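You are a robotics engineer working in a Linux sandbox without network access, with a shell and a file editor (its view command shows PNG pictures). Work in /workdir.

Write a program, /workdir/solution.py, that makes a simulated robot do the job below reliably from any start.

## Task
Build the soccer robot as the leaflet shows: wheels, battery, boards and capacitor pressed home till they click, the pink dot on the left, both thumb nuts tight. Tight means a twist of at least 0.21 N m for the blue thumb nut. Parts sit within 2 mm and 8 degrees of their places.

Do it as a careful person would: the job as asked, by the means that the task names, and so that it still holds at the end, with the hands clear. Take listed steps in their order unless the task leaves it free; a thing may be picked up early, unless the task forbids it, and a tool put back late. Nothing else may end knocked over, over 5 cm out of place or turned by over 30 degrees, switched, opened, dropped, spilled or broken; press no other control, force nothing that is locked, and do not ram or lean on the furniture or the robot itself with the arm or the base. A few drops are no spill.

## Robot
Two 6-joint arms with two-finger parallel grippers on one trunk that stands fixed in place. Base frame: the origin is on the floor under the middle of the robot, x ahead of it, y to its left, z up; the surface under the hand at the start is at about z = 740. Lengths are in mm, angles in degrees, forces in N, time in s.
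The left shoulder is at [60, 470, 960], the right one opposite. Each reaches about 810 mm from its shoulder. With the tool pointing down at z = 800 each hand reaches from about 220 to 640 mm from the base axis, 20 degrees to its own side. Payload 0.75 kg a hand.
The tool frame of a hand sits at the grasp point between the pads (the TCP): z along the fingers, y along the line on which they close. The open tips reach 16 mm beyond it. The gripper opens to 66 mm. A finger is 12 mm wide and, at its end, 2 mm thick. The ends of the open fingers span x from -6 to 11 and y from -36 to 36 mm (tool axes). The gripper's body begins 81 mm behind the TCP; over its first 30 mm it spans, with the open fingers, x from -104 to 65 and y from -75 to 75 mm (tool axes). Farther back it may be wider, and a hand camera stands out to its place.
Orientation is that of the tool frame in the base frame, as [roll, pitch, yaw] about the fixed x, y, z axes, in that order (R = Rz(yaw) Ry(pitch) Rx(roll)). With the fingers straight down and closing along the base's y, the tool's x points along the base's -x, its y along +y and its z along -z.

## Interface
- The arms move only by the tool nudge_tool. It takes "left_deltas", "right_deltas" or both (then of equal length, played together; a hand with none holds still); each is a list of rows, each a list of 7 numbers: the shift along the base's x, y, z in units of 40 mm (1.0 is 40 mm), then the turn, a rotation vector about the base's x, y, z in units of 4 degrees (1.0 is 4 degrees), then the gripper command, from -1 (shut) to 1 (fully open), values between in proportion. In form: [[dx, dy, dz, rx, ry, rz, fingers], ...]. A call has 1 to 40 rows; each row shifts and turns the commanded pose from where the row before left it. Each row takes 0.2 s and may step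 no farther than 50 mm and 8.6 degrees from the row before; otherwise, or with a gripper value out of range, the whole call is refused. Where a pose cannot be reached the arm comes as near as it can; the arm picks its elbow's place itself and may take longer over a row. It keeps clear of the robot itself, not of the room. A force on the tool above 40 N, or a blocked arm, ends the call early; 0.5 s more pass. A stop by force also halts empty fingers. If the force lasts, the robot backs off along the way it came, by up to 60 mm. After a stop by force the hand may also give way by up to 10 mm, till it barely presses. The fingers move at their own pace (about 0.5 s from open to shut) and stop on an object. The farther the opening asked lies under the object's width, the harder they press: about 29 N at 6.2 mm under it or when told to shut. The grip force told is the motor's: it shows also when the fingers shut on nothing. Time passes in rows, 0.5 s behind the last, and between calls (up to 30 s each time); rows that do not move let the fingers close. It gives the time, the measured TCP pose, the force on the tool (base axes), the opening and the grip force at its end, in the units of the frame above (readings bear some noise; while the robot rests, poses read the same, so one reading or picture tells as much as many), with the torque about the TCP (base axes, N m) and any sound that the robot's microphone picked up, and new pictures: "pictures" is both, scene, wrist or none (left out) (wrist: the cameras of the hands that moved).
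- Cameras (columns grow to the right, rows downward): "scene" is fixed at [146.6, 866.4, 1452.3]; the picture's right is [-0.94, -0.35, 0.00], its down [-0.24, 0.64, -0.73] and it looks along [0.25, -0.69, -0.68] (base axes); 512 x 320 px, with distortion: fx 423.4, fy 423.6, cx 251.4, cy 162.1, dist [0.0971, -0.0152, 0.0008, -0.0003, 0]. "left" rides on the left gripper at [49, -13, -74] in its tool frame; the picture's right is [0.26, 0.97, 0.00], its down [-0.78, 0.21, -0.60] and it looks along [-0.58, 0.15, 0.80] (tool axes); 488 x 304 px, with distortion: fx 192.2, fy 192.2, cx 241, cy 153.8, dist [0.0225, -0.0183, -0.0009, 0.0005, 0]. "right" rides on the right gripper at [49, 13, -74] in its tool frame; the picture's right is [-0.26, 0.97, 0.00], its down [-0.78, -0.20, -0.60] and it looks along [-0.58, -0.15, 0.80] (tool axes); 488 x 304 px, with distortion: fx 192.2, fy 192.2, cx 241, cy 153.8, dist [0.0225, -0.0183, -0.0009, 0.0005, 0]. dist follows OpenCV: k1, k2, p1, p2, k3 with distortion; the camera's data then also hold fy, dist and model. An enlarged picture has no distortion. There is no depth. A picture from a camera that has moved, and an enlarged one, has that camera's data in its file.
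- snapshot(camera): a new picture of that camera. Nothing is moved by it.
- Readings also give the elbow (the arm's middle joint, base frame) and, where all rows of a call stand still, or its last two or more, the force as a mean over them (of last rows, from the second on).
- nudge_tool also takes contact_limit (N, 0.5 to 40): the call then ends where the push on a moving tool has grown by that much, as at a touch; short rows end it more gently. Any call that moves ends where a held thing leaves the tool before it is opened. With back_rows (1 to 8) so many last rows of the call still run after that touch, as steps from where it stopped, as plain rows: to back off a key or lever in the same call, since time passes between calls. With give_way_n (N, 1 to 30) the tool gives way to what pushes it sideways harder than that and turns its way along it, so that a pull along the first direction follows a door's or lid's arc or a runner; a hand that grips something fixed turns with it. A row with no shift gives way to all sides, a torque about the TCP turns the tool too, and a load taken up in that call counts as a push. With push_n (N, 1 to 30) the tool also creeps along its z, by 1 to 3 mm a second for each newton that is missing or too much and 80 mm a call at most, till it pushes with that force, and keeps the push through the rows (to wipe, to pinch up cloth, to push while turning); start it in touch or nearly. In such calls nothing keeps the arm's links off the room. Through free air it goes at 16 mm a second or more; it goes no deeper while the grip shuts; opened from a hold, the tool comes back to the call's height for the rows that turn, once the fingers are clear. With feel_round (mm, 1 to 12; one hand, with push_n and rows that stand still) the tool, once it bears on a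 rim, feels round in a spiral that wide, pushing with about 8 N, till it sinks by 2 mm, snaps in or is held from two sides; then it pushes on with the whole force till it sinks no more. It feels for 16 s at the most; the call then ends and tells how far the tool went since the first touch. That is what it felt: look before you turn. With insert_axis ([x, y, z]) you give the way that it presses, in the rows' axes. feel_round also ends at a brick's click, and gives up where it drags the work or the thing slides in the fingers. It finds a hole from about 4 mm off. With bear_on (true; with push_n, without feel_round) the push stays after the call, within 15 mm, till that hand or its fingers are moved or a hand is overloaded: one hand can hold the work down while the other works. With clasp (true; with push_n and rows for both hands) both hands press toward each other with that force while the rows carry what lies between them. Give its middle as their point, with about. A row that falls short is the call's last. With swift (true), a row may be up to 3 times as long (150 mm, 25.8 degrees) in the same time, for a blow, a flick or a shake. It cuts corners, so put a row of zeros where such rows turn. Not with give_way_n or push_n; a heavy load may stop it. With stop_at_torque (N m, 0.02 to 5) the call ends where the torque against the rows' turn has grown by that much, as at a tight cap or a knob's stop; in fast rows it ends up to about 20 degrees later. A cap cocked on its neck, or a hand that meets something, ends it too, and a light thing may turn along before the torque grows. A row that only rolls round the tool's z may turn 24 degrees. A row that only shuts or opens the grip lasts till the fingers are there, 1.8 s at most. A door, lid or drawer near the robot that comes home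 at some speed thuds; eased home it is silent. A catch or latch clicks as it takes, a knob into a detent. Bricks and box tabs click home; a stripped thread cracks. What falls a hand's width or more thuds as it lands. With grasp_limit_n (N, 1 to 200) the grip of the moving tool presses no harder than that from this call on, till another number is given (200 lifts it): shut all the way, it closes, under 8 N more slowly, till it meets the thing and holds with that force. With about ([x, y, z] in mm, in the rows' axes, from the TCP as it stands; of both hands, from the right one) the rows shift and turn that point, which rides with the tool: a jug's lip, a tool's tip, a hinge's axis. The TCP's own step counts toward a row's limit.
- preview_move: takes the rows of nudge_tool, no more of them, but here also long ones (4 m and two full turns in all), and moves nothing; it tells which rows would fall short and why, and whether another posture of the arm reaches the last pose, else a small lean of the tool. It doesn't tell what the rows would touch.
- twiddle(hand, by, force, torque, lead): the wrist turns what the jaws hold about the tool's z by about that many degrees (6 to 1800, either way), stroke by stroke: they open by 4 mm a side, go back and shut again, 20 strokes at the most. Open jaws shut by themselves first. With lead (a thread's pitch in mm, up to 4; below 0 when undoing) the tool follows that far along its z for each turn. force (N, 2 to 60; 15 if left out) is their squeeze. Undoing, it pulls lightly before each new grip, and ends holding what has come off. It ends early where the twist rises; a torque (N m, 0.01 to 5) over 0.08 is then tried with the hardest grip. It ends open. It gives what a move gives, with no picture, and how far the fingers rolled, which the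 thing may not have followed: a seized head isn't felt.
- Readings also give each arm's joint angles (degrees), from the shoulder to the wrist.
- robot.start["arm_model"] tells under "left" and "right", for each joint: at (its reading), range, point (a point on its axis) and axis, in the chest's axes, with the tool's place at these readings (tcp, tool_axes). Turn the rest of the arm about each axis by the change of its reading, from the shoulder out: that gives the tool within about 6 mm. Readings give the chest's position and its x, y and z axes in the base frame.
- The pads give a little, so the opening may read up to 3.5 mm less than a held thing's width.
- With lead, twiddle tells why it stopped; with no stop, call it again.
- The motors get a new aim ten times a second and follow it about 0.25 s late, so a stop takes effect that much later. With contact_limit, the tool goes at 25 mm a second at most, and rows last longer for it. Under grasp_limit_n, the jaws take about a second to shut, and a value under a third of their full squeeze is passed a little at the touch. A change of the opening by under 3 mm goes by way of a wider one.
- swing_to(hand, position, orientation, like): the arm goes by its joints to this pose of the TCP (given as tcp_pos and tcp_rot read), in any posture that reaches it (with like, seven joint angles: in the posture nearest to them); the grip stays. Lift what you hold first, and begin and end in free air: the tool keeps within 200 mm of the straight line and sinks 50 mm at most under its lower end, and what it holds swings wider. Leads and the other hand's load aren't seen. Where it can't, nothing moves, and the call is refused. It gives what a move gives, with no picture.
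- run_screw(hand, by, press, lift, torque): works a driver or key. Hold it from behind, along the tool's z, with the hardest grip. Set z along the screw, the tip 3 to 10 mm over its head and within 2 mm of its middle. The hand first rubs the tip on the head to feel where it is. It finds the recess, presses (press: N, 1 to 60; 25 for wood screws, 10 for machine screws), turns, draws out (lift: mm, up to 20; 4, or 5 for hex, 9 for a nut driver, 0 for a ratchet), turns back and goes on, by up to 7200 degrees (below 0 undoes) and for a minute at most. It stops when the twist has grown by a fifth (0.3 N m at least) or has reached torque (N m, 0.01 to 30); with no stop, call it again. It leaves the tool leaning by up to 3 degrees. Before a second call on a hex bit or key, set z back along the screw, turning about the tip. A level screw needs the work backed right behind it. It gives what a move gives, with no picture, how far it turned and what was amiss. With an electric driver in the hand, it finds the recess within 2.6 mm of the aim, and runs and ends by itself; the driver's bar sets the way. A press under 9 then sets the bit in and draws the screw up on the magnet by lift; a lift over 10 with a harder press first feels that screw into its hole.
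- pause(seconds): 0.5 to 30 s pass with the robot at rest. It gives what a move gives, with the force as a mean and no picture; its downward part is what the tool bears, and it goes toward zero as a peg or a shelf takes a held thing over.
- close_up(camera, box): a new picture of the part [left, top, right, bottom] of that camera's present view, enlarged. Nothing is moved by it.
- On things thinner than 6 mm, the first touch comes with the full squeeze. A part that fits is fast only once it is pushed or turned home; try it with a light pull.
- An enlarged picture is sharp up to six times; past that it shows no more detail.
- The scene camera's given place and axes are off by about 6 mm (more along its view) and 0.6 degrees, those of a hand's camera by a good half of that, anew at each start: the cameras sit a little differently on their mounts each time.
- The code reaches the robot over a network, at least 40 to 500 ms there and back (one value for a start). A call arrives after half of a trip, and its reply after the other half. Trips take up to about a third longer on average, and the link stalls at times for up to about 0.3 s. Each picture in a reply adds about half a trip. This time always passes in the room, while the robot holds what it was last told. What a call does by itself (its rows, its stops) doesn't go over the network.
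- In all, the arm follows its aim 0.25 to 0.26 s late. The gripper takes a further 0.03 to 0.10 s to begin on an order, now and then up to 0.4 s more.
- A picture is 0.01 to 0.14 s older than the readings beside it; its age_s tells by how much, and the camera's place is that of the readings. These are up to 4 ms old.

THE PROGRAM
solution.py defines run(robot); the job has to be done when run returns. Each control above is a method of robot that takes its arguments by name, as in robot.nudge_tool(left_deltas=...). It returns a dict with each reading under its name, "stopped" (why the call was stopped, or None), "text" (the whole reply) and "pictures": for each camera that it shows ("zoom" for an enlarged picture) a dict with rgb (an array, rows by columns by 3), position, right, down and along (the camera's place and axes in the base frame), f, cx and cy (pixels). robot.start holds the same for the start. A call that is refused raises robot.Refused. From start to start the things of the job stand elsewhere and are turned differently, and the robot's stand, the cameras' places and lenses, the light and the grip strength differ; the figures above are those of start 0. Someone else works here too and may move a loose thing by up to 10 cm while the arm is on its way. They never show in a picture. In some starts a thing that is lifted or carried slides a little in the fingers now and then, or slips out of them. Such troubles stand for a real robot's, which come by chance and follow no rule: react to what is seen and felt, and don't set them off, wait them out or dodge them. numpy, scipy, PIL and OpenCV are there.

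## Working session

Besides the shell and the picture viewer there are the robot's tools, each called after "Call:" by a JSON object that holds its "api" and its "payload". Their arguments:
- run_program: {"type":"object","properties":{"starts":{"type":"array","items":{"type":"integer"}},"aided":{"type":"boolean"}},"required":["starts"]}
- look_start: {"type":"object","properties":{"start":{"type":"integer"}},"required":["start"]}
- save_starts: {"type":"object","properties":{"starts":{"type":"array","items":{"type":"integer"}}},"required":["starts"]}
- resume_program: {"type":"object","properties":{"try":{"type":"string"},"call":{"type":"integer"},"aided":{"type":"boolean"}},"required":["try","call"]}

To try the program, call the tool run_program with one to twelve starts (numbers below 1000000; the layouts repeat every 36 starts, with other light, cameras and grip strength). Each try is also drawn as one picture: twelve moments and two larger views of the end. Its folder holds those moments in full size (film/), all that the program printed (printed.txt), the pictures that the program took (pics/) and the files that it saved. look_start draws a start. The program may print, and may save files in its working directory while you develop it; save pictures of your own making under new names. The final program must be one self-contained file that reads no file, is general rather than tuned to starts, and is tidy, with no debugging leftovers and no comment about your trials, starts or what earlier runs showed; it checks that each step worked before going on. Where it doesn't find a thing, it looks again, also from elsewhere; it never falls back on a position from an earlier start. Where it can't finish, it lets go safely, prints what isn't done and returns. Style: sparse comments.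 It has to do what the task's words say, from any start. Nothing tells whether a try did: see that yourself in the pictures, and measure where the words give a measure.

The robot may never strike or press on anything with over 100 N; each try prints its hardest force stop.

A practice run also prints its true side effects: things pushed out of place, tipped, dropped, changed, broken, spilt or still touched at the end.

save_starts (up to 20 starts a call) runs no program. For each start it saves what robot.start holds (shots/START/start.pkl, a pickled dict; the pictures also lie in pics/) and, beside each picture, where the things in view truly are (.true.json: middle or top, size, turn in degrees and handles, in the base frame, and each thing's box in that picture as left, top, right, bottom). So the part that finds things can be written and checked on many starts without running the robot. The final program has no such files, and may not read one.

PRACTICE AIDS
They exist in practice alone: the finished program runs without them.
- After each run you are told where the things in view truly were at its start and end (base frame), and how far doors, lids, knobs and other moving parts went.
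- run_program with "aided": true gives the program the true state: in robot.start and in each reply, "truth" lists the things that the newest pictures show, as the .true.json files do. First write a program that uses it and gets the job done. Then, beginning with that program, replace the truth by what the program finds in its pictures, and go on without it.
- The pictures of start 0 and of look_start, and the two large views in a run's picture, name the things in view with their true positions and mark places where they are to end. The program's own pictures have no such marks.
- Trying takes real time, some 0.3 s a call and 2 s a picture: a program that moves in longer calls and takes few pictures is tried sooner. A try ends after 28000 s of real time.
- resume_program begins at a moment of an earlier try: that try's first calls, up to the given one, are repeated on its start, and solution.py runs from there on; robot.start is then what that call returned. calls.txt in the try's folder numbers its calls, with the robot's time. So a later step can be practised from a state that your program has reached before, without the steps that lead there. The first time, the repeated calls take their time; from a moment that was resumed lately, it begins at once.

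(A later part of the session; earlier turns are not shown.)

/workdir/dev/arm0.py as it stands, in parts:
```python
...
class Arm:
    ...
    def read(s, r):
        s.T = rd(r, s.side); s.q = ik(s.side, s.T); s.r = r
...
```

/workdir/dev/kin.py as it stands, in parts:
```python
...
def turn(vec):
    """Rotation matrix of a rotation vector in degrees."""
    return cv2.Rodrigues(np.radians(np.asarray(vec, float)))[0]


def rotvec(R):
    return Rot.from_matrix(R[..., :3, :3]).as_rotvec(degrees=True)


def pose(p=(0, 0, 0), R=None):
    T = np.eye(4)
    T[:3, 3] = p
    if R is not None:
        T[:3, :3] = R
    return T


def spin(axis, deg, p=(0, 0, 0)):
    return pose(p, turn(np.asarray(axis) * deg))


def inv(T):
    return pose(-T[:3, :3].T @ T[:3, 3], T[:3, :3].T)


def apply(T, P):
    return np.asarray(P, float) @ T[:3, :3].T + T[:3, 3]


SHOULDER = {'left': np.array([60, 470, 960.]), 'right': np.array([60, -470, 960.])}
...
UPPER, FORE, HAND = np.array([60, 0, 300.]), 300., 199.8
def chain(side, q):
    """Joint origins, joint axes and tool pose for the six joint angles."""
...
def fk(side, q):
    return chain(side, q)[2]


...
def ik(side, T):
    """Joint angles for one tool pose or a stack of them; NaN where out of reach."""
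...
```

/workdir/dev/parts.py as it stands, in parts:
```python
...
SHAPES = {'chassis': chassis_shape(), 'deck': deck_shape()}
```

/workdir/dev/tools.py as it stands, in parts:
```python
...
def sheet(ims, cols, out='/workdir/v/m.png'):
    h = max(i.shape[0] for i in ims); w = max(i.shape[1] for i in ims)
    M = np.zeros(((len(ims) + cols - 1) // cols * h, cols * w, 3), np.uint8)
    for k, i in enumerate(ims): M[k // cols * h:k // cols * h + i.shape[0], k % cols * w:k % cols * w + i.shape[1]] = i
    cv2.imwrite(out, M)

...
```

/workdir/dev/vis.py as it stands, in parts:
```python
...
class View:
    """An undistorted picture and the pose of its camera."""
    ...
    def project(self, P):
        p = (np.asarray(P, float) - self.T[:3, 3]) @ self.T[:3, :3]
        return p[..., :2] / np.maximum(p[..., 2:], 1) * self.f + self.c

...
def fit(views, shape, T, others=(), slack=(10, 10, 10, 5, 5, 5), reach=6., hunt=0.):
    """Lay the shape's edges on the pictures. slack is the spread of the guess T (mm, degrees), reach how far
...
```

```bash
cd /workdir && cat > dev/s2.py <<'E'
exec(open('/workdir/dev/tools.py').read())
L = pickle.load(open('runs/014_start0/log.pkl','rb'))
Q = np.array([ik('left', l[2]) for l in L])
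for j in range(6):
    ps = np.arange(0.05, 0.3, 0.0001); s = [abs(np.exp(2j*np.pi*Q[:, j]/p).mean()) for p in ps]; print(j, ps[np.argmax(s)], max(s))
B = L[0][1]
for l in L[:14] + L[25:37]:
    d = lambda T: np.r_[T[:3,3] - B[:3,3], rotvec(T[:3,:3] @ B[:3,:3].T)]
    print(l[0], d(l[1]), d(l[2]), ik('left', l[1]) - Q[0], ik('left', l[2]) - Q[0], l[3][:3])
E
./py dev/s2.py
```

```text
0 0.2567000000000059 0.38757162927718175
1 0.1127000000000018 0.21924632576603606
2 0.07230000000000064 0.20494231428780757
3 0.0639000000000004 0.21668205086169537
4 0.1162000000000019 0.20772574319038475
5 0.05610000000000018 0.25360273288047996
Aplain [0. 0. 0. 0. 0. 0.] [ -2.29   1.36 -14.57   0.97   1.2   -0.09] [ 0.03 -1.38 -0.33  0.04  0.17 -0.07] [0. 0. 0. 0. 0. 0.] [ 5.5 -5.   0.9]
Aplain [ 0.5  -0.08 -0.84 -0.02  0.08  0.09] [ -2.39   1.66 -15.37   0.97   1.2   -0.09] [ 0.08 -1.22 -0.44 -0.03  0.17 -0.09] [ 0.02  0.01  0.14 -0.01 -0.16  0.03] [ 5.3 -4.8  1.5]
Aplain [-0.03 -1.29  1.04 -0.14 -0.09 -0.05] [ -2.79   1.76 -15.37   1.11   1.21  -0.05] [-0.06 -1.4  -0.48 -0.    0.17 -0.1 ] [-0.04 -0.    0.15  0.15 -0.05 -0.15] [ 0.2  0.3 -1.9]
Aplain [ 0.32  0.09 -1.25  0.11  0.04 -0.01] [ -2.79   1.66 -15.27   1.11   1.21  -0.05] [ 0.05 -1.21 -0.4   0.1   0.16 -0.07] [-0.05  0.    0.12  0.16 -0.02 -0.16] [ 4.4 -3.1  0.6]
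Aplain [ 0.5  -0.21  0.35 -0.08 -0.02  0.06] [ -2.79   1.76 -15.27   1.11   1.21  -0.05] [ 0.07 -1.35 -0.44 -0.01  0.18 -0.08] [-0.04 -0.01  0.14  0.15 -0.03 -0.15] [ 1.  -1.  -0.6]
Aplain [-0.12 -0.37  0.42  0.01 -0.02 -0.05] [ -2.79   1.86 -15.17   1.11   1.21  -0.05] [-0.01 -1.39 -0.4   0.06  0.23 -0.07] [-0.03 -0.03  0.15  0.15 -0.02 -0.13] [ 3.1 -2.3 -0.4]
Aplain [ 0.03 -0.17 -0.    0.04 -0.09 -0.11] [ -2.89   1.86 -15.07   1.11   1.21  -0.05] [ 0.   -1.38 -0.32  0.11  0.12 -0.01] [-0.04 -0.05  0.17  0.15 -0.02 -0.14] [ 2.5 -1.8 -0.6]
Aplain [-0.13  0.62 -1.28  0.18  0.2  -0.02] [ -3.19   2.76 -15.17   1.38   1.38  -0.22] [ 0.08 -1.25 -0.36  0.02  0.33  0.01] [ 0.   -0.04  0.09  0.19  0.34  0.07] [-1.7  1.1 -2.1]
Aplain [ 0.11  0.49 -1.92  0.11  0.22  0.08] [ -3.09   2.76 -14.97   1.31   1.3   -0.22] [ 0.1  -1.17 -0.36 -0.03  0.22 -0.06] [ 0.01 -0.09  0.16  0.18  0.23  0.08] [-1.6  1.2 -0.9]
Aplain [-0.14 -0.46 -0.57  0.01  0.   -0.02] [ -3.19   2.96 -14.67   1.44   1.46  -0.12] [-0.02 -1.3  -0.35  0.07  0.12 -0.12] [ 0.01 -0.05 -0.02  0.23  0.56 -0.05] [-4.7  4.6 -2.6]
Aplain [-0.6   0.12  0.82 -0.03  0.03  0.02] [ -3.09   2.86 -14.37   1.38   1.38  -0.12] [ 0.01 -1.54 -0.25  0.01  0.24 -0.1 ] [ 0.01 -0.09  0.02  0.23  0.47 -0.05] [-1.3  2.5 -1.9]
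Aplain [-0.12  0.41 -2.07  0.09  0.27  0.09] [ -2.79   2.66 -14.17   1.31   1.3   -0.12] [ 0.09 -1.17 -0.33 -0.08  0.22 -0.05] [ 0.01 -0.1   0.01  0.22  0.39 -0.04] [ 0.  -0.4 -0.2]
Aplain [-0.21  0.36  0.11 -0.04  0.04  0.03] [ -2.99   2.86 -14.07   1.38   1.38  -0.12] [ 0.07 -1.46 -0.24 -0.03  0.16 -0.04] [ 0.01 -0.1  -0.02  0.22  0.52 -0.04] [-0.9  0.6 -1.6]
Aplain [-0.2   0.   -2.76  0.14  0.27  0.08] [ -2.79   2.76 -13.97   1.38   1.38  -0.12] [ 0.03 -1.06 -0.37  0.    0.19 -0.14] [ 0.02 -0.07 -0.1   0.22  0.57 -0.03] [-0.5  1.3 -0.4]
Awig [ 0.2  -0.47  0.37 -0.08  0.    0.08] [ -2.99   1.86 -13.37   0.96   1.33  -0.02] [ 0.02 -1.35 -0.45  0.01  0.22 -0.16] [ 0.02 -0.19  0.05 -0.1   0.24 -0.01] [-0.4  0.9 -1.2]
Awig [ 0.21 -0.51  0.75 -0.14  0.04  0.08] [ -2.49   2.26 -13.47   1.18   1.15   0.08] [ 0.04 -1.38 -0.48 -0.09  0.26 -0.1 ] [-0.03 -0.16  0.02  0.32  0.24 -0.34] [ 3.2 -2.4 -0.5]
Awig [-0.66  0.2  -0.49  0.05  0.12  0.06] [ -2.79   1.46 -13.27   1.05   1.13  -0.35] [ 0.01 -1.4  -0.24  0.03  0.22 -0.16] [-0.03 -0.18  0.03  0.02  0.15  0.24] [ 2.  -1.7 -0.2]
Awig [-0.19  0.88 -1.8   0.19  0.24  0.06] [ -3.19   2.16 -13.97   1.24   1.36  -0.25] [ 0.09 -1.23 -0.3   0.03  0.29 -0.07] [-0.01 -0.11 -0.01  0.06  0.42  0.14] [-2.1  1.5 -1. ]
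Awig [ 1.15 -0.56  1.19 -0.16 -0.24  0.03] [ -2.29   1.66 -13.27   1.06   1.    -0.32] [ 0.05 -1.39 -0.5   0.08  0.06 -0.1 ] [-0.02 -0.18  0.06  0.15  0.02  0.17] [ 4.2 -3.1  0.6]
Awig [-0.02 -0.19  1.27 -0.09 -0.09 -0.02] [ -2.69   2.06 -13.37   1.05   1.13  -0.35] [ 0.02 -1.52 -0.34  0.02  0.18 -0.06] [ 0.03 -0.23  0.13 -0.01  0.1   0.32] [ 1.6 -1.4 -0.2]
Awig [ 0.02 -0.41 -1.84  0.02  0.11  0.07] [ -2.59   1.46 -13.27   0.85   1.04  -0.19] [ 0.01 -1.15 -0.36  0.01  0.06 -0.15] [ 0.   -0.25  0.2  -0.05 -0.15  0.13] [ 2.9 -1.7  1.1]
Awig [ 0.79  0.07  0.41 -0.03 -0.13  0.05] [ -2.29   2.36 -13.37   1.12   1.07  -0.12] [ 0.07 -1.37 -0.41  0.11  0.11 -0.12] [ 0.02 -0.21  0.1   0.22  0.11 -0.03] [ 3.5 -2.8  0.8]
Awig [ 0.36 -0.7  -0.26 -0.07 -0.05 -0.03] [ -2.49   2.16 -13.27   1.05   1.14   0.05] [ 0.01 -1.28 -0.44  0.    0.09 -0.05] [ 0.   -0.22  0.1   0.18  0.12 -0.21] [-1.5  0.3 -1. ]
Awig [ 0.22 -0.09  0.7  -0.09 -0.04  0.01] [ -2.99   2.16 -13.37   1.12   1.21  -0.55] [ 0.06 -1.43 -0.37 -0.03  0.18 -0.02] [ 0.05 -0.23  0.11 -0.1   0.22  0.58] [ 0.   1.1 -2. ]
Awig [ 0.17 -0.05 -2.73  0.2   0.2  -0.02] [ -2.79   2.66 -13.37   1.25   1.23  -0.22] [ 0.03 -1.02 -0.45  0.06  0.2  -0.06] [ 0.03 -0.21  0.05  0.17  0.35  0.1 ] [-1.6  1.8  0.9]
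Awig [ 0.65 -0.1   1.29 -0.02 -0.18  0.05] [ -2.19   3.06 -13.07   1.33   1.03  -0.15] [ 0.03 -1.45 -0.45  0.18  0.21 -0.19] [ 0.02 -0.24  0.08  0.44  0.27 -0.08] [-0.9  1.9 -1.1]
```

```bash
cd /workdir && cat > dev/s3.py <<'E'
exec(open('/workdir/dev/tools.py').read())
L = pickle.load(open('runs/013_start0/log.pkl','rb'))
g = lambda im: (255 * (im[..., ::-1] / 255.) ** 0.5).astype(np.uint8)
F = [l for l in L if l[0] == 'fi']
print([l[4] for l in F])
sheet([g(l[3]['rgb']) for l in F if l[1] == 'right'] + [g(l[5]['rgb']) for l in F if l[1] == 'right'], 4)
E
./py dev/s3.py
```

```text
[65.9, 65.9, 55.9, 55.9, 25.2, 25.2, 0.0, 0.0]
```

View /workdir/v/m.png

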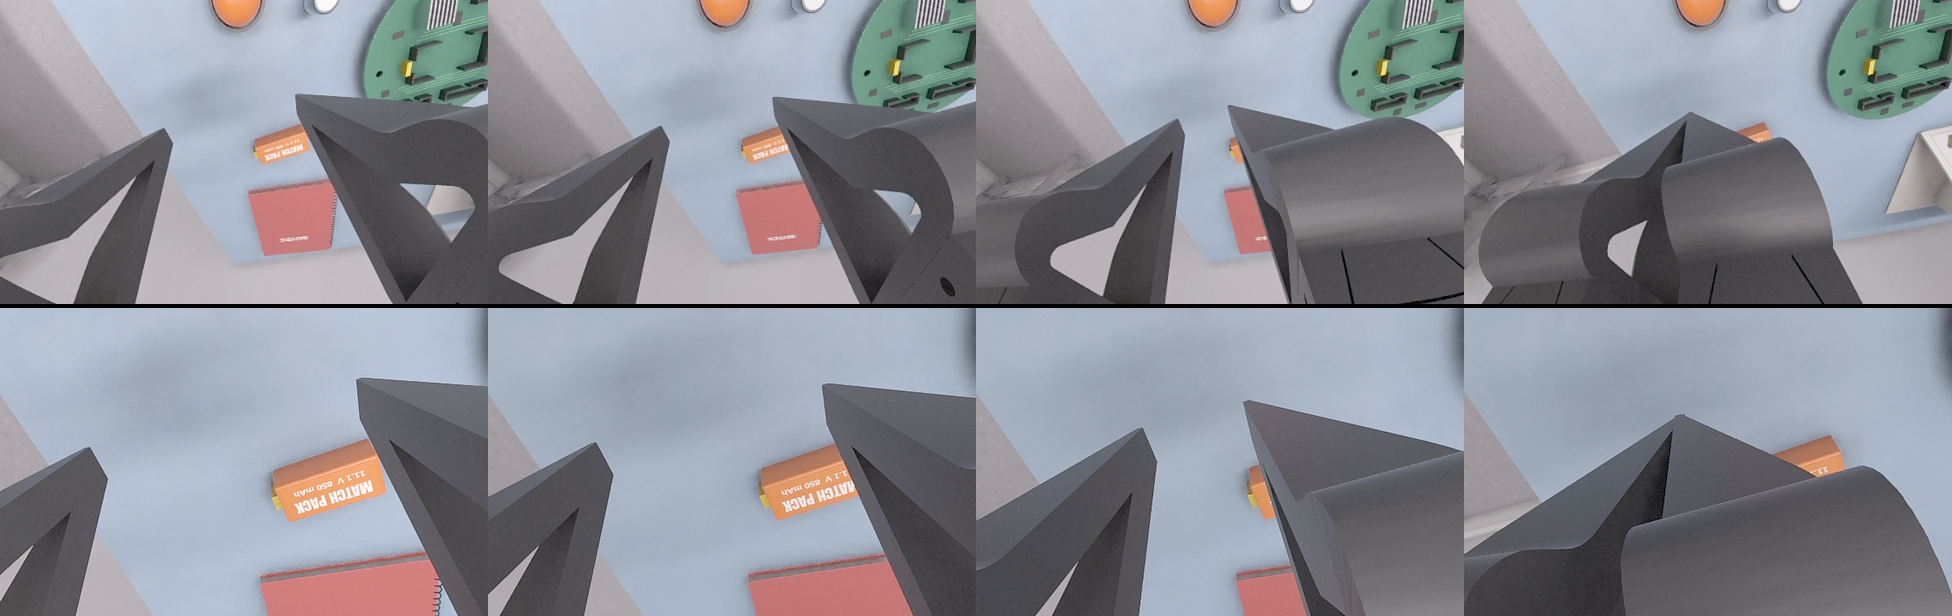

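```bash
cd /workdir && cat > dev/c2.py <<'E'
exec(open('/workdir/dev/tools.py').read())
exec(open('/workdir/dev/parts.py').read())
from scipy.optimize import least_squares
CH = SHAPES['chassis']
obs = []
for l in pickle.load(open('runs/012_start0/log.pkl', 'rb')): obs.append((l[1], l[2], View(l[3])))
st = pickle.load(open('shots/0/start.pkl', 'rb'))
def rd(r, side): return pose(r[side + '_tcp_pos'], Rot.from_euler('xyz', r[side + '_tcp_rot'], degrees=True).as_matrix())
CAM = {s: inv(rd(st, s)) @ View(st['pictures'][s]).read for s in ('left', 'right')}
for l in pickle.load(open('runs/008_start0/log.pkl', 'rb'))[8:]: obs.append((l['side'], pose(l['p'], l['R']), View(l['pic'])))
D = []
for side, tool, v in obs:
    T, share, cov = fit([v], CH, pose([450, 40, 774.5]), hunt=35, reach=8, slack=(20, 20, 20, 6, 6, 6))
    T, share, cov = fit([v], CH, T, reach=2, slack=(20, 20, 20, 6, 6, 6))
    C = inv(tool) @ v.read
    print(side, share.round(2), np.sqrt(np.diag(cov)), C[:3, 3], rotvec(inv(CAM[side]) @ C))
    if share > .6: D.append((side, tool, v.read, inv(v.read) @ T, cov))
pickle.dump((D, CAM), open('v/cal0.pkl', 'wb'))
print(v.read, obs[0][2].read)
E
./py dev/c2.py; cat runs/012_start0/pics/004_zoom.json | tr -d ' \n'
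```

```text
left 0.92 [0.11 0.09 0.23 0.13 0.14 0.04] [ 47.43 -14.13 -73.53] [-0.13 -0.05 -0.02]
left 0.9 [0.12 0.07 0.13 0.09 0.09 0.05] [ 48.63 -14.56 -74.19] [-0.09 -0.06  0.  ]
left 0.9 [0.08 0.16 0.17 0.09 0.08 0.04] [ 47.48 -13.41 -72.96] [-0.25 -0.11  0.02]
left 0.93 [0.11 0.13 0.28 0.19 0.15 0.04] [ 48.67 -11.21 -73.9 ] [ 0.08 -0.04  0.08]
left 0.93 [0.13 0.14 0.3  0.19 0.19 0.05] [ 49.62 -13.95 -73.46] [-0.02  0.46 -0.53]
left 0.87 [0.14 0.17 0.13 0.08 0.08 0.04] [ 47.59 -14.09 -73.84] [-0.16 -0.1   0.07]
left 0.93 [0.16 0.16 0.4  0.25 0.22 0.04] [ 47.16 -12.57 -73.78] [-0.    0.02 -0.02]
right 0.94 [0.1  0.08 0.2  0.12 0.14 0.04] [ 48.02  13.58 -73.7 ] [-0.13  0.05 -0.01]
right 0.89 [0.06 0.14 0.15 0.09 0.07 0.04] [ 48.45  12.94 -74.21] [-0.02 -0.07  0.05]
right 0.86 [0.11 0.06 0.12 0.08 0.09 0.05] [ 48.34  13.75 -74.43] [-0.18 -0.19  0.14]
right 0.94 [0.15 0.12 0.25 0.18 0.21 0.04] [ 49.01  12.59 -74.23] [-0.   -0.11  0.08]
right 0.93 [0.08 0.11 0.23 0.14 0.11 0.03] [ 48.4   12.8  -74.04] [ 0.02 -0.03  0.  ]
right 0.89 [0.14 0.13 0.13 0.08 0.08 0.04] [ 48.34  13.39 -74.19] [-0.08 -0.01 -0.01]
right 0.9 [0.09 0.09 0.19 0.12 0.12 0.03] [ 48.23  13.18 -74.42] [-0.02  0.02  0.06]
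right 0.87 [0.06 0.18 0.16 0.09 0.08 0.04] [ 48.55  13.87 -74.46] [-0.03 -0.1   0.15]
right 0.83 [0.11 0.07 0.12 0.08 0.08 0.04] [ 48.23  13.05 -74.53] [ 0.02  0.03 -0.  ]
right 0.96 [0.14 0.15 0.24 0.22 0.2  0.05] [ 48.78  12.92 -74.41] [ 0.02 -0.18  0.14]
right 0.94 [0.09 0.11 0.19 0.13 0.12 0.03] [ 48.76  12.59 -73.94] [0.03 0.05 0.03]
right 0.93 [0.13 0.09 0.28 0.14 0.18 0.03] [ 48.84  13.44 -74.2 ] [ 0.   -0.1   0.13]
right 0.93 [0.08 0.11 0.16 0.11 0.1  0.03] [ 48.43  12.46 -73.98] [-0.01  0.19 -0.26]
left 0.93 [0.1  0.07 0.2  0.11 0.13 0.04] [ 47.04 -14.53 -73.2 ] [-0.15 -0.04 -0.04]
left 0.9 [0.11 0.06 0.11 0.08 0.08 0.05] [ 48.92 -14.22 -74.06] [-0.05 -0.01 -0.02]
left 0.87 [0.06 0.11 0.13 0.09 0.07 0.04] [ 47.28 -13.5  -73.12] [-0.   -0.01 -0.05]
left 0.92 [0.1  0.14 0.26 0.2  0.14 0.04] [ 48.77 -11.15 -74.  ] [ 0.08 -0.32  0.33]
left 0.91 [0.16 0.17 0.3  0.23 0.23 0.05] [ 50.02 -11.94 -73.42] [-0.03  0.21 -0.16]
left 0.93 [0.09 0.11 0.23 0.16 0.13 0.03] [ 47.19 -12.58 -73.28] [-0.06  0.03  0.04]
left 0.94 [0.1  0.1  0.2  0.14 0.14 0.05] [ 49.89 -13.88 -73.59] [ 0.03  0.12 -0.02]
[[  -0.65    0.42    0.63  345.8 ]
 [   0.65    0.74    0.17   55.7 ]
 [  -0.4     0.52   -0.75 1025.2 ]
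 [   0.      0.      0.      1.  ]] [[   0.55    0.52    0.66  349.2 ]
 [   0.83   -0.26   -0.49  134.5 ]
 [  -0.08    0.82   -0.57 1038.8 ]
 [   0.      0.      0.      1.  ]]cat: runs/012_start0/pics/004_zoom.json: No such file or directory
```

```bash
cd /workdir && cat > dev/c3.py <<'E'
exec(open('/workdir/dev/tools.py').read())
from scipy.optimize import least_squares
D, CAM = pickle.load(open('v/cal0.pkl', 'rb'))
for side in ('left', 'right'):
    S = [d for d in D if d[0] == side]
    A = np.vstack([np.c_[d[1][:3, :3], np.eye(3)] for d in S]); b = np.concatenate([d[2][:3, 3] - d[1][:3, 3] for d in S])
    x = np.linalg.lstsq(A, b, rcond=None)[0]; print(side, x, (A @ x - b).reshape(-1, 3).std(0))
    for src in ('tcp', 'cam'):
      for mode in ('', 'base', 'base sag', 'base sag lash'):
        def res(x):
            out = []
            for _, tool, cam, M, cov in S:
                if src == 'cam': tool = cam @ inv(CAM[side])
                q = ik(side, tool)
                pts, ax, T = chain(side, q)
                tq = np.array([np.cross(apply(T, [-15, 0, -110]) - p, -Z) @ a for p, a in zip(pts, ax)]) / 500
                e = x[:6] + (x[18:24] * tq if 'sag' in mode else 0) + (x[24:30] * np.tanh(tq * 100) if 'lash' in mode else 0)
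                C = pose(x[12:15] * ('base' in mode)) @ fk(side, q + e) @ CAM[side] @ pose(x[6:9], turn(x[9:12]))
                O = C @ M; ref = spin(Z, x[30], np.array([450, 40, 774.5]) + x[15:18])
                mid = np.array([5, 0, 45])
                out.append(np.r_[apply(O, mid) - apply(ref, mid), rotvec(O[:3, :3] @ ref[:3, :3].T) * 2])
            return np.r_[np.ravel(out), 0.3 * x / np.r_[1, 1, 1, 3, 3, 3, [3] * 3, [.4] * 3, [1.5] * 3, [10] * 3, [2] * 6, [.5] * 6, 5]]
        r = least_squares(res, np.zeros(31)); e = r.fun[:-31].reshape(-1, 6) / [1, 1, 1, 2, 2, 2]
        print(' ', src, mode.ljust(14), 'rms', np.sqrt((e ** 2).mean(0)), r.x[:6], r.x[6:12], r.x[12:15], r.x[15:18], r.x[18:24], r.x[24:])
E
./py dev/c3.py
```

```text
left [ 48.52 -12.92 -74.39  -0.31  -1.7   -0.39] [0.26 0.28 0.24]
  tcp                rms [0.63 0.78 0.99 0.33 0.37 0.52] [ 0.46 -0.44  1.66 -1.97 -0.17 -2.37] [-0.62 -5.17  1.08  0.19  0.23  0.13] [ 0. -0. -0.] [ -5.13  -1.34 -16.24] [0. 0. 0. 0. 0. 0.] [0.   0.   0.   0.   0.   0.   0.33]
  tcp base           rms [0.63 0.78 0.99 0.33 0.37 0.52] [ 0.46 -0.44  1.66 -1.97 -0.17 -2.37] [-0.62 -5.17  1.08  0.19  0.23  0.13] [0.11 0.03 0.36] [ -5.06  -1.35 -15.88] [0. 0. 0. 0. 0. 0.] [0.   0.   0.   0.   0.   0.   0.32]
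  tcp base sag       rms [0.6  0.66 0.77 0.24 0.28 0.25] [ 0.46 -0.1   2.97 -1.97  0.59 -2.37] [-0.54 -1.53 -3.29  0.26  0.24  0.14] [0.11 0.04 0.15] [-4.79 -1.58 -6.8 ] [ 0.   -0.03 -4.19  0.98  6.82  2.51] [0.   0.   0.   0.   0.   0.   0.28]
  tcp base sag lash  rms [0.49 0.74 0.53 0.21 0.24 0.2 ] [ 0.46 -0.26  0.39 -2.   -0.   -2.39] [-0.69  0.79 -6.17  0.28  0.28  0.17] [0.12 0.02 0.05] [-5.38 -0.99 -2.13] [-0.    0.24 -0.74  0.75 -0.16  0.02] [ 0.   -0.07  0.1   0.02  1.26  0.29  0.3 ]
  cam                rms [0.76 0.71 1.05 0.29 0.29 0.5 ] [ 0.54 -0.5   1.72 -1.98 -0.16 -2.32] [-1.52 -6.08  0.44  0.26  0.24  0.16] [ 0.  0. -0.] [ -5.29  -2.25 -16.01] [0. 0. 0. 0. 0. 0.] [0.   0.   0.   0.   0.   0.   0.36]
  cam base           rms [0.76 0.71 1.05 0.29 0.29 0.5 ] [ 0.53 -0.5   1.72 -1.98 -0.16 -2.32] [-1.52 -6.08  0.44  0.26  0.24  0.16] [0.12 0.05 0.35] [ -5.22  -2.24 -15.66] [0. 0. 0. 0. 0. 0.] [0.   0.   0.   0.   0.   0.   0.35]
  cam base sag       rms [0.71 0.56 0.75 0.21 0.22 0.22] [ 0.53  0.29  2.47 -1.97  0.58 -2.31] [-1.39 -2.47 -3.87  0.34  0.24  0.15] [0.1  0.07 0.16] [-4.56 -2.92 -7.07] [ 0.   -0.38 -3.46  0.4   6.72 -0.29] [0.  0.  0.  0.  0.  0.  0.3]
  cam base sag lash  rms [0.53 0.63 0.49 0.22 0.24 0.13] [ 0.53 -0.05  0.31 -1.97  0.07 -2.33] [-1.45 -0.48 -6.49  0.39  0.28  0.18] [0.12 0.05 0.06] [-5.21 -2.17 -2.56] [ 0.   -0.04 -0.62  2.65  0.65  0.02] [-0.   -0.01  0.08 -0.15  1.16  0.04  0.32]
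right [ 48.57  13.03 -74.2   -0.08   0.37   0.13] [0.28 0.25 0.2 ]
  tcp                rms [0.49 0.51 0.66 0.13 0.2  0.37] [-0.08  0.13 -0.91  0.69  0.12  2.76] [ 5.57  4.6  -1.31 -0.11  0.1   0.03] [ 0.  0. -0.] [-0.21  0.92  9.  ] [0. 0. 0. 0. 0. 0.] [ 0.    0.    0.    0.    0.    0.   -0.03]
  tcp base           rms [0.49 0.51 0.66 0.13 0.2  0.37] [-0.08  0.13 -0.91  0.69  0.12  2.76] [ 5.57  4.6  -1.31 -0.11  0.1   0.03] [ 0.   -0.02 -0.2 ] [-0.21  0.91  8.81] [0. 0. 0. 0. 0. 0.] [ 0.    0.    0.    0.    0.    0.   -0.03]
  tcp base sag       rms [0.36 0.34 0.26 0.12 0.16 0.16] [-0.08 -0.3  -1.46  0.69 -0.38  2.78] [ 5.48  1.9   1.77 -0.19  0.11  0.04] [ 0.03  0.01 -0.07] [-1.18 -0.32  2.9 ] [ 0.   -0.12  2.97  0.06 -5.95  1.4 ] [ 0.    0.    0.    0.    0.    0.   -0.06]
  tcp base sag lash  rms [0.26 0.28 0.17 0.11 0.13 0.09] [-0.08 -0.53  0.23  0.68 -0.03  2.83] [ 5.5   0.87  2.98 -0.24  0.12  0.04] [ 0.03  0.02 -0.03] [-1.43 -0.67  1.26] [-0.    0.07  0.76 -0.68 -0.77 -0.01] [-0.   -0.13  0.06  0.09 -0.8   0.13 -0.1 ]
  cam                rms [0.43 0.28 0.65 0.11 0.19 0.33] [-0.09  0.24 -0.98  0.69  0.08  2.74] [ 5.26  4.07 -0.76 -0.08  0.08  0.02] [-0. -0.  0.] [0.33 1.81 8.01] [0. 0. 0. 0. 0. 0.] [ 0.    0.    0.    0.    0.    0.   -0.08]
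  cam base           rms [0.43 0.28 0.65 0.11 0.19 0.33] [-0.09  0.24 -0.98  0.69  0.08  2.74] [ 5.26  4.08 -0.76 -0.08  0.08  0.02] [-0.01 -0.04 -0.18] [0.31 1.78 7.84] [0. 0. 0. 0. 0. 0.] [ 0.    0.    0.    0.    0.    0.   -0.08]
  cam base sag       rms [0.3  0.3  0.26 0.08 0.15 0.12] [-0.09 -0.02 -1.68  0.69 -0.37  2.77] [ 5.18  1.72  1.94 -0.15  0.09  0.03] [ 0.01 -0.01 -0.06] [-0.57  0.66  2.6 ] [ 0.   -0.24  2.99 -0.15 -5.44  0.35] [ 0.    0.    0.    0.    0.    0.   -0.11]
  cam base sag lash  rms [0.18 0.16 0.14 0.08 0.11 0.05] [-0.09 -0.37  0.29  0.68  0.03  2.82] [ 5.19  0.52  3.27 -0.19  0.08  0.02] [ 0.02 -0.01 -0.02] [-0.82  0.32  0.86] [-0.    0.01  0.31  0.49  0.33 -0.06] [ 0.   -0.09  0.07 -0.02 -0.87  0.04 -0.15]
```

```bash
cd /workdir && ./py - <<'E'
s = open('dev/kin.py').read()
a = s.index('def ik(')
s = s[:a] + '''def ik(side, T, near=None):
    """Joint angles for one tool pose or a stack of them, with the wrist nearest to near; NaN where out of reach."""
    w = T[..., :3, 3] - HAND * T[..., :3, 2] - SHOULDER[side]
    upper, crook = np.linalg.norm(UPPER), np.arctan2(UPPER[0], UPPER[2])
    head = np.arctan2(w[..., 1], w[..., 0])
    c = ((w ** 2).sum(-1) - upper ** 2 - FORE ** 2) / (2 * upper * FORE)
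    bend = np.arccos(np.where(np.abs(c) <= 1, c, np.nan))
    lift = np.arctan2(np.hypot(w[..., 0], w[..., 1]), w[..., 2]) - np.arctan2(FORE * np.sin(bend), upper + FORE * c)
    ch, sh, cp, sp = np.cos(head), np.sin(head), np.cos(lift + bend), np.sin(lift + bend)
    fore = np.stack([np.stack([ch * cp, sh * cp, -sp], -1), np.stack([-sh, ch, 0 * ch], -1),
                     np.stack([ch * sp, sh * sp, cp], -1)], -2)
    M = fore @ T[..., :3, :3]
    k = np.where(np.cos(np.arctan2(M[..., 1, 2], M[..., 0, 2]) - (0 if near is None else np.radians(near[..., 3]))) < 0, -1, 1)
    return np.degrees(np.stack([head, lift - crook, bend + crook, np.arctan2(k * M[..., 1, 2], k * M[..., 0, 2]),
                                k * np.arccos(np.clip(M[..., 2, 2], -1, 1)), np.arctan2(k * M[..., 2, 1], -k * M[..., 2, 0])], -1))
'''
open('dev/kin.py', 'w').write(s)
E
./py dev/c3.py | cut -c1-250
```

```text
left [ 48.52 -12.92 -74.39  -0.31  -1.7   -0.39] [0.26 0.28 0.24]
  tcp                rms [0.51 0.72 0.48 0.23 0.31 0.21] [ 0.46 -0.05 -0.02 -1.99  1.21 -2.36] [-0.62  1.04 -6.46  0.31  0.27  0.16] [-0. -0.  0.] [-5.35 -1.05 -2.06] [0. 0. 0. 0. 0. 0.] [0.   0.   0.   0.   0.   0.   0.28]
  tcp base           rms [0.51 0.72 0.48 0.23 0.31 0.21] [ 0.46 -0.05 -0.02 -1.99  1.21 -2.36] [-0.62  1.04 -6.46  0.31  0.27  0.16] [0.12 0.02 0.05] [-5.27 -1.06 -2.01] [0. 0. 0. 0. 0. 0.] [0.   0.   0.   0.   0.   0.   0.28]
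  tcp base sag       rms [0.48 0.73 0.5  0.22 0.27 0.2 ] [ 0.46 -0.5   0.46 -1.99  1.28 -2.37] [-0.67  1.13 -6.59  0.28  0.28  0.17] [0.13 0.01 0.03] [-5.77 -0.51 -1.27] [ 0.    0.32 -0.62  1.34  0.02  2.5 ] [0.   0.   0.   0.   0.   0.   0.29]
  tcp base sag lash  rms [0.49 0.73 0.5  0.2  0.24 0.2 ] [ 0.46 -0.43  0.34 -2.    1.81 -2.39] [-0.72  1.34 -6.85  0.28  0.28  0.17] [0.13 0.01 0.02] [-5.94 -0.36 -0.85] [ 0.    0.33 -0.52  0.71 -0.08  0.01] [ 0.   -0.11  0.08  0.03 -0.52  0.29  0.3 
  cam                rms [0.62 0.61 0.53 0.2  0.23 0.14] [ 0.53 -0.12  0.05 -2.    1.23 -2.32] [-1.51  0.16 -7.11  0.37  0.28  0.19] [ 0. -0. -0.] [-5.56 -1.9  -1.77] [0. 0. 0. 0. 0. 0.] [0.   0.   0.   0.   0.   0.   0.32]
  cam base           rms [0.62 0.61 0.53 0.2  0.23 0.14] [ 0.53 -0.12  0.05 -2.    1.23 -2.32] [-1.51  0.16 -7.11  0.37  0.28  0.19] [0.12 0.04 0.04] [-5.48 -1.9  -1.73] [0. 0. 0. 0. 0. 0.] [0.   0.   0.   0.   0.   0.   0.31]
  cam base sag       rms [0.6  0.64 0.53 0.19 0.22 0.14] [ 0.53 -0.08  0.02 -2.    1.23 -2.31] [-1.51 -0.06 -6.84  0.35  0.27  0.18] [0.12 0.04 0.05] [-5.42 -1.98 -2.09] [-0.   -0.04  0.02  0.82  0.14 -0.32] [0.   0.   0.   0.   0.   0.   0.31]
  cam base sag lash  rms [0.54 0.63 0.46 0.21 0.23 0.13] [ 0.53 -0.18  0.08 -1.98  1.48 -2.34] [-1.49 -0.17 -6.87  0.37  0.28  0.19] [0.13 0.04 0.04] [-5.6  -1.74 -1.87] [ 0.    0.05 -0.05  2.72  0.15  0.02] [ 0.   -0.05  0.02 -0.14 -0.21  0.03  0.33
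right [ 48.57  13.03 -74.2   -0.08   0.37   0.13] [0.28 0.25 0.2 ]
  tcp                rms [0.31 0.29 0.18 0.12 0.14 0.12] [-0.08 -0.4   0.61  0.69 -0.92  2.82] [ 5.48 -0.03  4.11 -0.22  0.11  0.04] [-0. -0.  0.] [-0.54  0.52 -0.75] [0. 0. 0. 0. 0. 0.] [ 0.    0.    0.    0.    0.    0.   -0.09]
  tcp base           rms [0.31 0.29 0.18 0.12 0.14 0.12] [-0.08 -0.4   0.61  0.69 -0.92  2.82] [ 5.48 -0.03  4.11 -0.22  0.11  0.04] [ 0.01 -0.01  0.02] [-0.53  0.52 -0.74] [0. 0. 0. 0. 0. 0.] [ 0.    0.    0.    0.    0.    0.   -0.09]
  tcp base sag       rms [0.29 0.27 0.2  0.12 0.13 0.12] [-0.08 -0.71  0.48  0.69 -0.84  2.83] [ 5.5   0.7   3.14 -0.23  0.11  0.04] [ 0.03  0.01 -0.02] [-1.41 -0.62  1.06] [ 0.    0.1   0.45  0.51 -0.4   1.3 ] [ 0.   0.   0.   0.   0.   0.  -0.1]
  tcp base sag lash  rms [0.27 0.28 0.17 0.11 0.12 0.09] [-0.08 -0.57  0.37  0.68 -0.78  2.83] [ 5.51  0.82  3.04 -0.24  0.12  0.04] [ 0.03  0.02 -0.03] [-1.45 -0.71  1.21] [-0.    0.1   0.52 -0.65 -0.38 -0.01] [ 0.   -0.14  0.09  0.09 -0.07  0.13 -0
  cam                rms [0.2  0.18 0.14 0.08 0.12 0.05] [-0.09 -0.29  0.44  0.69 -0.85  2.81] [ 5.19  0.11  3.84 -0.18  0.09  0.03] [ 0.  0. -0.] [-0.22  1.11 -0.29] [0. 0. 0. 0. 0. 0.] [ 0.    0.    0.    0.    0.    0.   -0.15]
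  cam base           rms [0.2  0.18 0.14 0.08 0.12 0.05] [-0.09 -0.29  0.44  0.69 -0.85  2.81] [ 5.19  0.11  3.84 -0.18  0.09  0.03] [ 0.01 -0.02  0.01] [-0.23  1.1  -0.28] [0. 0. 0. 0. 0. 0.] [ 0.    0.    0.    0.    0.    0.   -0.15]
  cam base sag       rms [0.19 0.17 0.15 0.09 0.11 0.05] [-0.09 -0.43  0.28  0.68 -0.87  2.82] [ 5.19  0.31  3.55 -0.2   0.09  0.03] [ 0.02 -0.01 -0.01] [-0.8   0.35  0.38] [-0.   -0.03  0.55  0.37  0.21  0.22] [ 0.    0.    0.    0.    0.    0.   -0
  cam base sag lash  rms [0.19 0.17 0.15 0.09 0.11 0.05] [-0.09 -0.35  0.23  0.68 -0.85  2.82] [ 5.18  0.29  3.55 -0.19  0.09  0.03] [ 0.02 -0.01 -0.01] [-0.78  0.37  0.4 ] [-0.   -0.02  0.51  0.57  0.16 -0.06] [-0.   -0.09  0.06 -0.02 -0.02  0.04 -0
```

```bash
cd /workdir && cat > dev/c3.py <<'E'
exec(open('/workdir/dev/tools.py').read())
from scipy.optimize import least_squares
D, CAM = pickle.load(open('v/cal0.pkl', 'rb'))
for side in ('left', 'right'):
    S = [d for d in D if d[0] == side]
    for mode in ('', 'f', 'tilt', 'f tilt'):
        def res(x):
            out = []
            for _, tool, cam, M, cov in S:
                tool = cam @ inv(CAM[side])
                q = ik(side, tool)
                C = fk(side, q + x[:6]) @ CAM[side] @ pose(x[6:9], turn(x[9:12]))
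                M = M.copy()
                if 'f' in mode: M[:3, 3] *= 1 + x[12] / 100
                O = C @ M; ref = pose(np.array([450, 40, 774.5]) + x[15:18], turn([x[13] * ('tilt' in mode), x[14] * ('tilt' in mode), x[18]]))
                mid = np.array([5, 0, 45])
                out.append(np.r_[apply(O, mid) - apply(ref, mid), rotvec(O[:3, :3] @ ref[:3, :3].T) * 2])
            return np.r_[np.ravel(out), 0.3 * x / np.r_[1, 1, 1, 3, 3, 3, [4] * 3, [.4] * 3, 1, 1, 1, [10] * 3, 5]]
        r = least_squares(res, np.zeros(19)); e = r.fun[:-19].reshape(-1, 6) / [1, 1, 1, 2, 2, 2]
        print(side, mode.ljust(8), 'rms', np.sqrt((e ** 2).mean(0)), r.x[:6], r.x[6:12], r.x[12:15], r.x[15:])
        if not mode and side == 'left':
            for d, k in zip(S, e): print('     ', ik(side, d[1]).round(0), k)
E
./py dev/c3.py | cut -c1-250
```

```text
left          rms [0.62 0.6  0.53 0.2  0.23 0.14] [ 0.53 -0.12  0.04 -2.    1.24 -2.31] [-1.52  0.2  -7.17  0.37  0.29  0.18] [-0. -0.  0.] [-5.57 -1.89 -1.69  0.32]
      [-47.  18.  82.   0.  61.  -0.] [-0.09 -0.23  0.13  0.13  0.06  0.04]
      [-67.  12. 106.  44.  44. -76.] [ 0.01  0.71 -0.32  0.33 -0.22  0.04]
      [-28.  11. 106. -44.  45.  76.] [0.85 0.16 1.15 0.04 0.35 0.1 ]
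      [-48.  12.  94.   1.  50. 148.] [ 0.6  -0.01 -0.63 -0.35 -0.06  0.09]
      [-47.  12.  94.  -1.  50. -98.] [-0.13 -0.32 -0.2  -0.06 -0.34  0.03]
      [-48.   1. 139.  -1. -13.  30.] [-1.88 -1.68  0.17 -0.16  0.41 -0.45]
      [-48.  48.  28.   0. 101.  79.] [ 0.49 -0.19 -0.26 -0.33 -0.08 -0.06]
      [-49.  26.  74.  -0.  62.   0.] [-0.28  0.11  0.2   0.11  0.02  0.03]
      [-68.  19. 100.  44.  43. -75.] [-0.1   1.09 -0.65  0.26 -0.18  0.  ]
      [-32.  18. 100. -44.  43.  76.] [0.51 0.01 1.04 0.06 0.21 0.1 ]
      [-50.  19.  87.   0.  50. 149.] [ 0.32  0.27 -0.12 -0.22 -0.32 -0.14]
      [ -50.   19.   88.   -0.   49. -149.] [-0.06 -0.12 -0.6  -0.12 -0.28  0.08]
      [-50.  20.  86.   1.  51.  79.] [ 0.04  0.45 -0.04  0.04 -0.01  0.08]
      [-49.  20.  86.  -0.  50. -79.] [-0.3  -0.24  0.12  0.19 -0.18  0.07]
left f        rms [0.62 0.56 0.54 0.2  0.24 0.14] [ 0.53 -0.1   0.03 -1.98  1.24 -2.33] [-1.53 -0.71 -5.27  0.37  0.29  0.18] [-0.78  0.    0.  ] [-5.53 -1.95 -1.59  0.33]
left tilt     rms [0.6  0.63 0.5  0.19 0.18 0.14] [ 0.53 -1.03  0.07 -1.98  1.32 -2.15] [-1.43 -0.29 -6.78  0.33  0.27  0.17] [-0.   -0.56 -0.64] [-3.86 -3.68  6.52  0.18]
left f tilt   rms [0.6  0.6  0.5  0.19 0.18 0.14] [ 0.53 -0.98  0.05 -1.96  1.31 -2.14] [-1.44 -1.19 -4.87  0.33  0.27  0.17] [-0.78 -0.53 -0.64] [-3.84 -3.68  6.34  0.16]
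right          rms [0.2  0.18 0.14 0.08 0.12 0.05] [-0.09 -0.3   0.44  0.69 -0.85  2.78] [ 5.23  0.09  3.87 -0.18  0.06  0.05] [ 0. -0.  0.] [-0.21  1.13 -0.33 -0.15]
right f        rms [0.2  0.18 0.14 0.08 0.12 0.05] [-0.09 -0.3   0.45  0.69 -0.85  2.78] [ 5.23  0.13  3.79 -0.18  0.06  0.05] [ 0.04  0.   -0.  ] [-0.21  1.13 -0.34 -0.15]
right tilt     rms [0.14 0.09 0.15 0.07 0.07 0.06] [-0.09 -0.4   0.38  0.66 -0.81  2.42] [ 5.16  0.15  3.86 -0.18  0.08  0.05] [ 0.   -0.05 -0.3 ] [0.19 1.48 1.27 0.17]
right f tilt   rms [0.14 0.09 0.15 0.07 0.07 0.06] [-0.09 -0.41  0.38  0.66 -0.81  2.42] [ 5.16  0.21  3.74 -0.18  0.08  0.05] [ 0.06 -0.05 -0.3 ] [0.2  1.5  1.34 0.17]
```

```bash
cd /workdir && cat > dev/c4.py <<'E'
exec(open('/workdir/dev/tools.py').read())
from scipy.optimize import least_squares
D, CAM = pickle.load(open('v/cal0.pkl', 'rb'))
def fk2(side, q, extra):
    T = pose(SHOULDER[side])
    for i, (a, axis, link) in enumerate(zip(q, (Z, Y, Y, Z, Y, Z), (0 * Z, UPPER, FORE * Z, 0 * Z, 0 * Z, HAND * Z))):
        T = T @ pose(extra[i, :3], turn(extra[i, 3:])) @ spin(axis, a) @ pose(link)
    return T
side = 'left'
S = [d for d in D if d[0] == side]
Q = [ik(side, d[2] @ inv(CAM[side])) for d in S]
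def solve(ks):
    def res(x):
        out = []; ex = np.zeros(36); ex[list(ks)] = x[16:]
        for (_, tool, cam, M, cov), q in zip(S, Q):
            C = fk2(side, q + x[:6], ex.reshape(6, 6)) @ CAM[side] @ pose(x[6:9], turn(x[9:12]))
            O = C @ M; ref = spin(Z, x[15], np.array([450, 40, 774.5]) + x[12:15]); mid = np.array([5, 0, 45])
            out.append(np.r_[apply(O, mid) - apply(ref, mid), rotvec(O[:3, :3] @ ref[:3, :3].T) * 2])
        return np.r_[np.ravel(out), 0.3 * x / np.r_[1, 1, 1, 3, 3, 3, [4] * 3, [.4] * 3, [10] * 3, 5, [5] * len(ks)]]
    r = least_squares(res, np.zeros(16 + len(ks))); return r.cost, r.x, np.sqrt((r.fun[:84].reshape(-1, 6) ** 2).mean(0))
ks = []
for rnd in range(2):
    R = sorted([(solve(ks + [k]), k) for k in range(36) if k not in ks], key=lambda t: t[0][0])
    for (c, x, e), k in R[:4]: print(divmod(k, 6), round(c, 2), x, e)
    ks.append(R[0][1])
E
./py dev/c4.py | cut -c1-250
```

```text
(4, 1) 5.5 [ 0.48 -0.07 -0.04 -2.26  1.27 -1.92 -1.22  0.43 -7.15  0.4   0.25  0.16 -4.87 -1.68 -1.62 -0.    2.58] [0.3  0.27 0.35 0.49 0.39 0.25]
(5, 1) 5.5 [ 0.48 -0.07 -0.04 -2.26  1.27 -1.92 -1.22  0.43 -7.15  0.4   0.25  0.16 -4.87 -1.68 -1.62 -0.    2.58] [0.3  0.27 0.35 0.49 0.39 0.25]
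(5, 3) 5.93 [ 0.49 -0.08 -0.02 -2.32  1.27 -2.21 -1.43  0.34 -7.31  0.37  0.27  0.17 -5.2  -1.71 -1.43  0.4  -0.38] [0.27 0.3  0.35 0.35 0.58 0.24]
(4, 3) 7.76 [ 0.5  -0.1  -0.02 -2.08  1.27 -2.19 -1.48  0.24 -7.26  0.38  0.3   0.19 -5.31 -1.82 -1.48  0.43 -0.26] [0.45 0.5  0.33 0.41 0.51 0.27]
(0, 3) 4.59 [ 0.33 -0.48 -0.05 -2.35  1.33 -2.31 -1.22  0.39 -7.32  0.37  0.25  0.15 -5.55 -1.87 -1.29  0.22  3.    0.5 ] [0.25 0.27 0.33 0.36 0.41 0.27]
(5, 3) 4.96 [ 0.48 -0.07 -0.05 -2.33  1.27 -2.01 -1.28  0.43 -7.24  0.39  0.26  0.16 -4.93 -1.66 -1.5   0.15  1.66 -0.19] [0.24 0.26 0.35 0.4  0.45 0.25]
(3, 2) 5.1 [ 0.48 -0.01 -0.04 -2.25  1.22 -1.92 -1.19 -0.55 -5.81  0.39  0.25  0.15 -3.35 -3.33 -4.03 -0.01  2.64  1.55] [0.26 0.25 0.32 0.48 0.39 0.26]
(4, 2) 5.1 [ 0.48 -0.01 -0.04 -2.25  1.22 -1.92 -1.19 -0.55 -5.81  0.39  0.25  0.15 -3.35 -3.33 -4.03 -0.01  2.64  1.55] [0.26 0.25 0.32 0.48 0.39 0.26]
```

```bash
cd /workdir && cat > dev/s4.py <<'E'
exec(open('/workdir/dev/tools.py').read())
D, CAM = pickle.load(open('v/cal0.pkl', 'rb'))
MO = {'right': CAM['right'] @ pose([5.23, .09, 3.87], turn([-.18, .06, .05])), 'left': CAM['left'] @ pose([-1.3, .3, -7.1], turn([.39, .26, .16]))}
print(MO['right'][:3, 3], MO['left'][:3, 3])
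L = pickle.load(open('runs/013_start0/log.pkl','rb'))
ims = []
k = 5
xs, zs = np.arange(-30, 45, 1 / k), np.arange(25, -75, -1 / k)
for side, w, sg in (('right', 65.9, -1), ('right', 65.9, 1), ('right', 25.2, -1), ('left', 65.9, 1), ('left', 25.2, 1)):
    l = [l for l in L if l[0] == 'fi' and l[1] == side and l[4] == w][0]
    v = View(l[3], MO[side])
    P = np.stack(np.broadcast_arrays(xs[None], sg * w / 2, zs[:, None]), -1)
    uv = v.project(P).astype(np.float32)
    im = cv2.remap(v.rgb[..., ::-1].copy(), uv[..., 0], uv[..., 1], cv2.INTER_CUBIC)
    im = (255 * np.minimum(im / 140., 1) ** 0.6).astype(np.uint8)
    for x in range(-30, 45, 10): im[::3, (x + 30) * k] = (0, 255, 255) if x else (0, 0, 255)
    for z in range(20, -75, -10): im[(25 - z) * k, ::3] = (0, 255, 255) if z else (0, 0, 255)
    ims.append(im)
sheet(ims, 5)
E
./py dev/s4.py
```

```text
[ 45.15  17.08 -71.12] [ 52.92 -16.36 -79.72]
```

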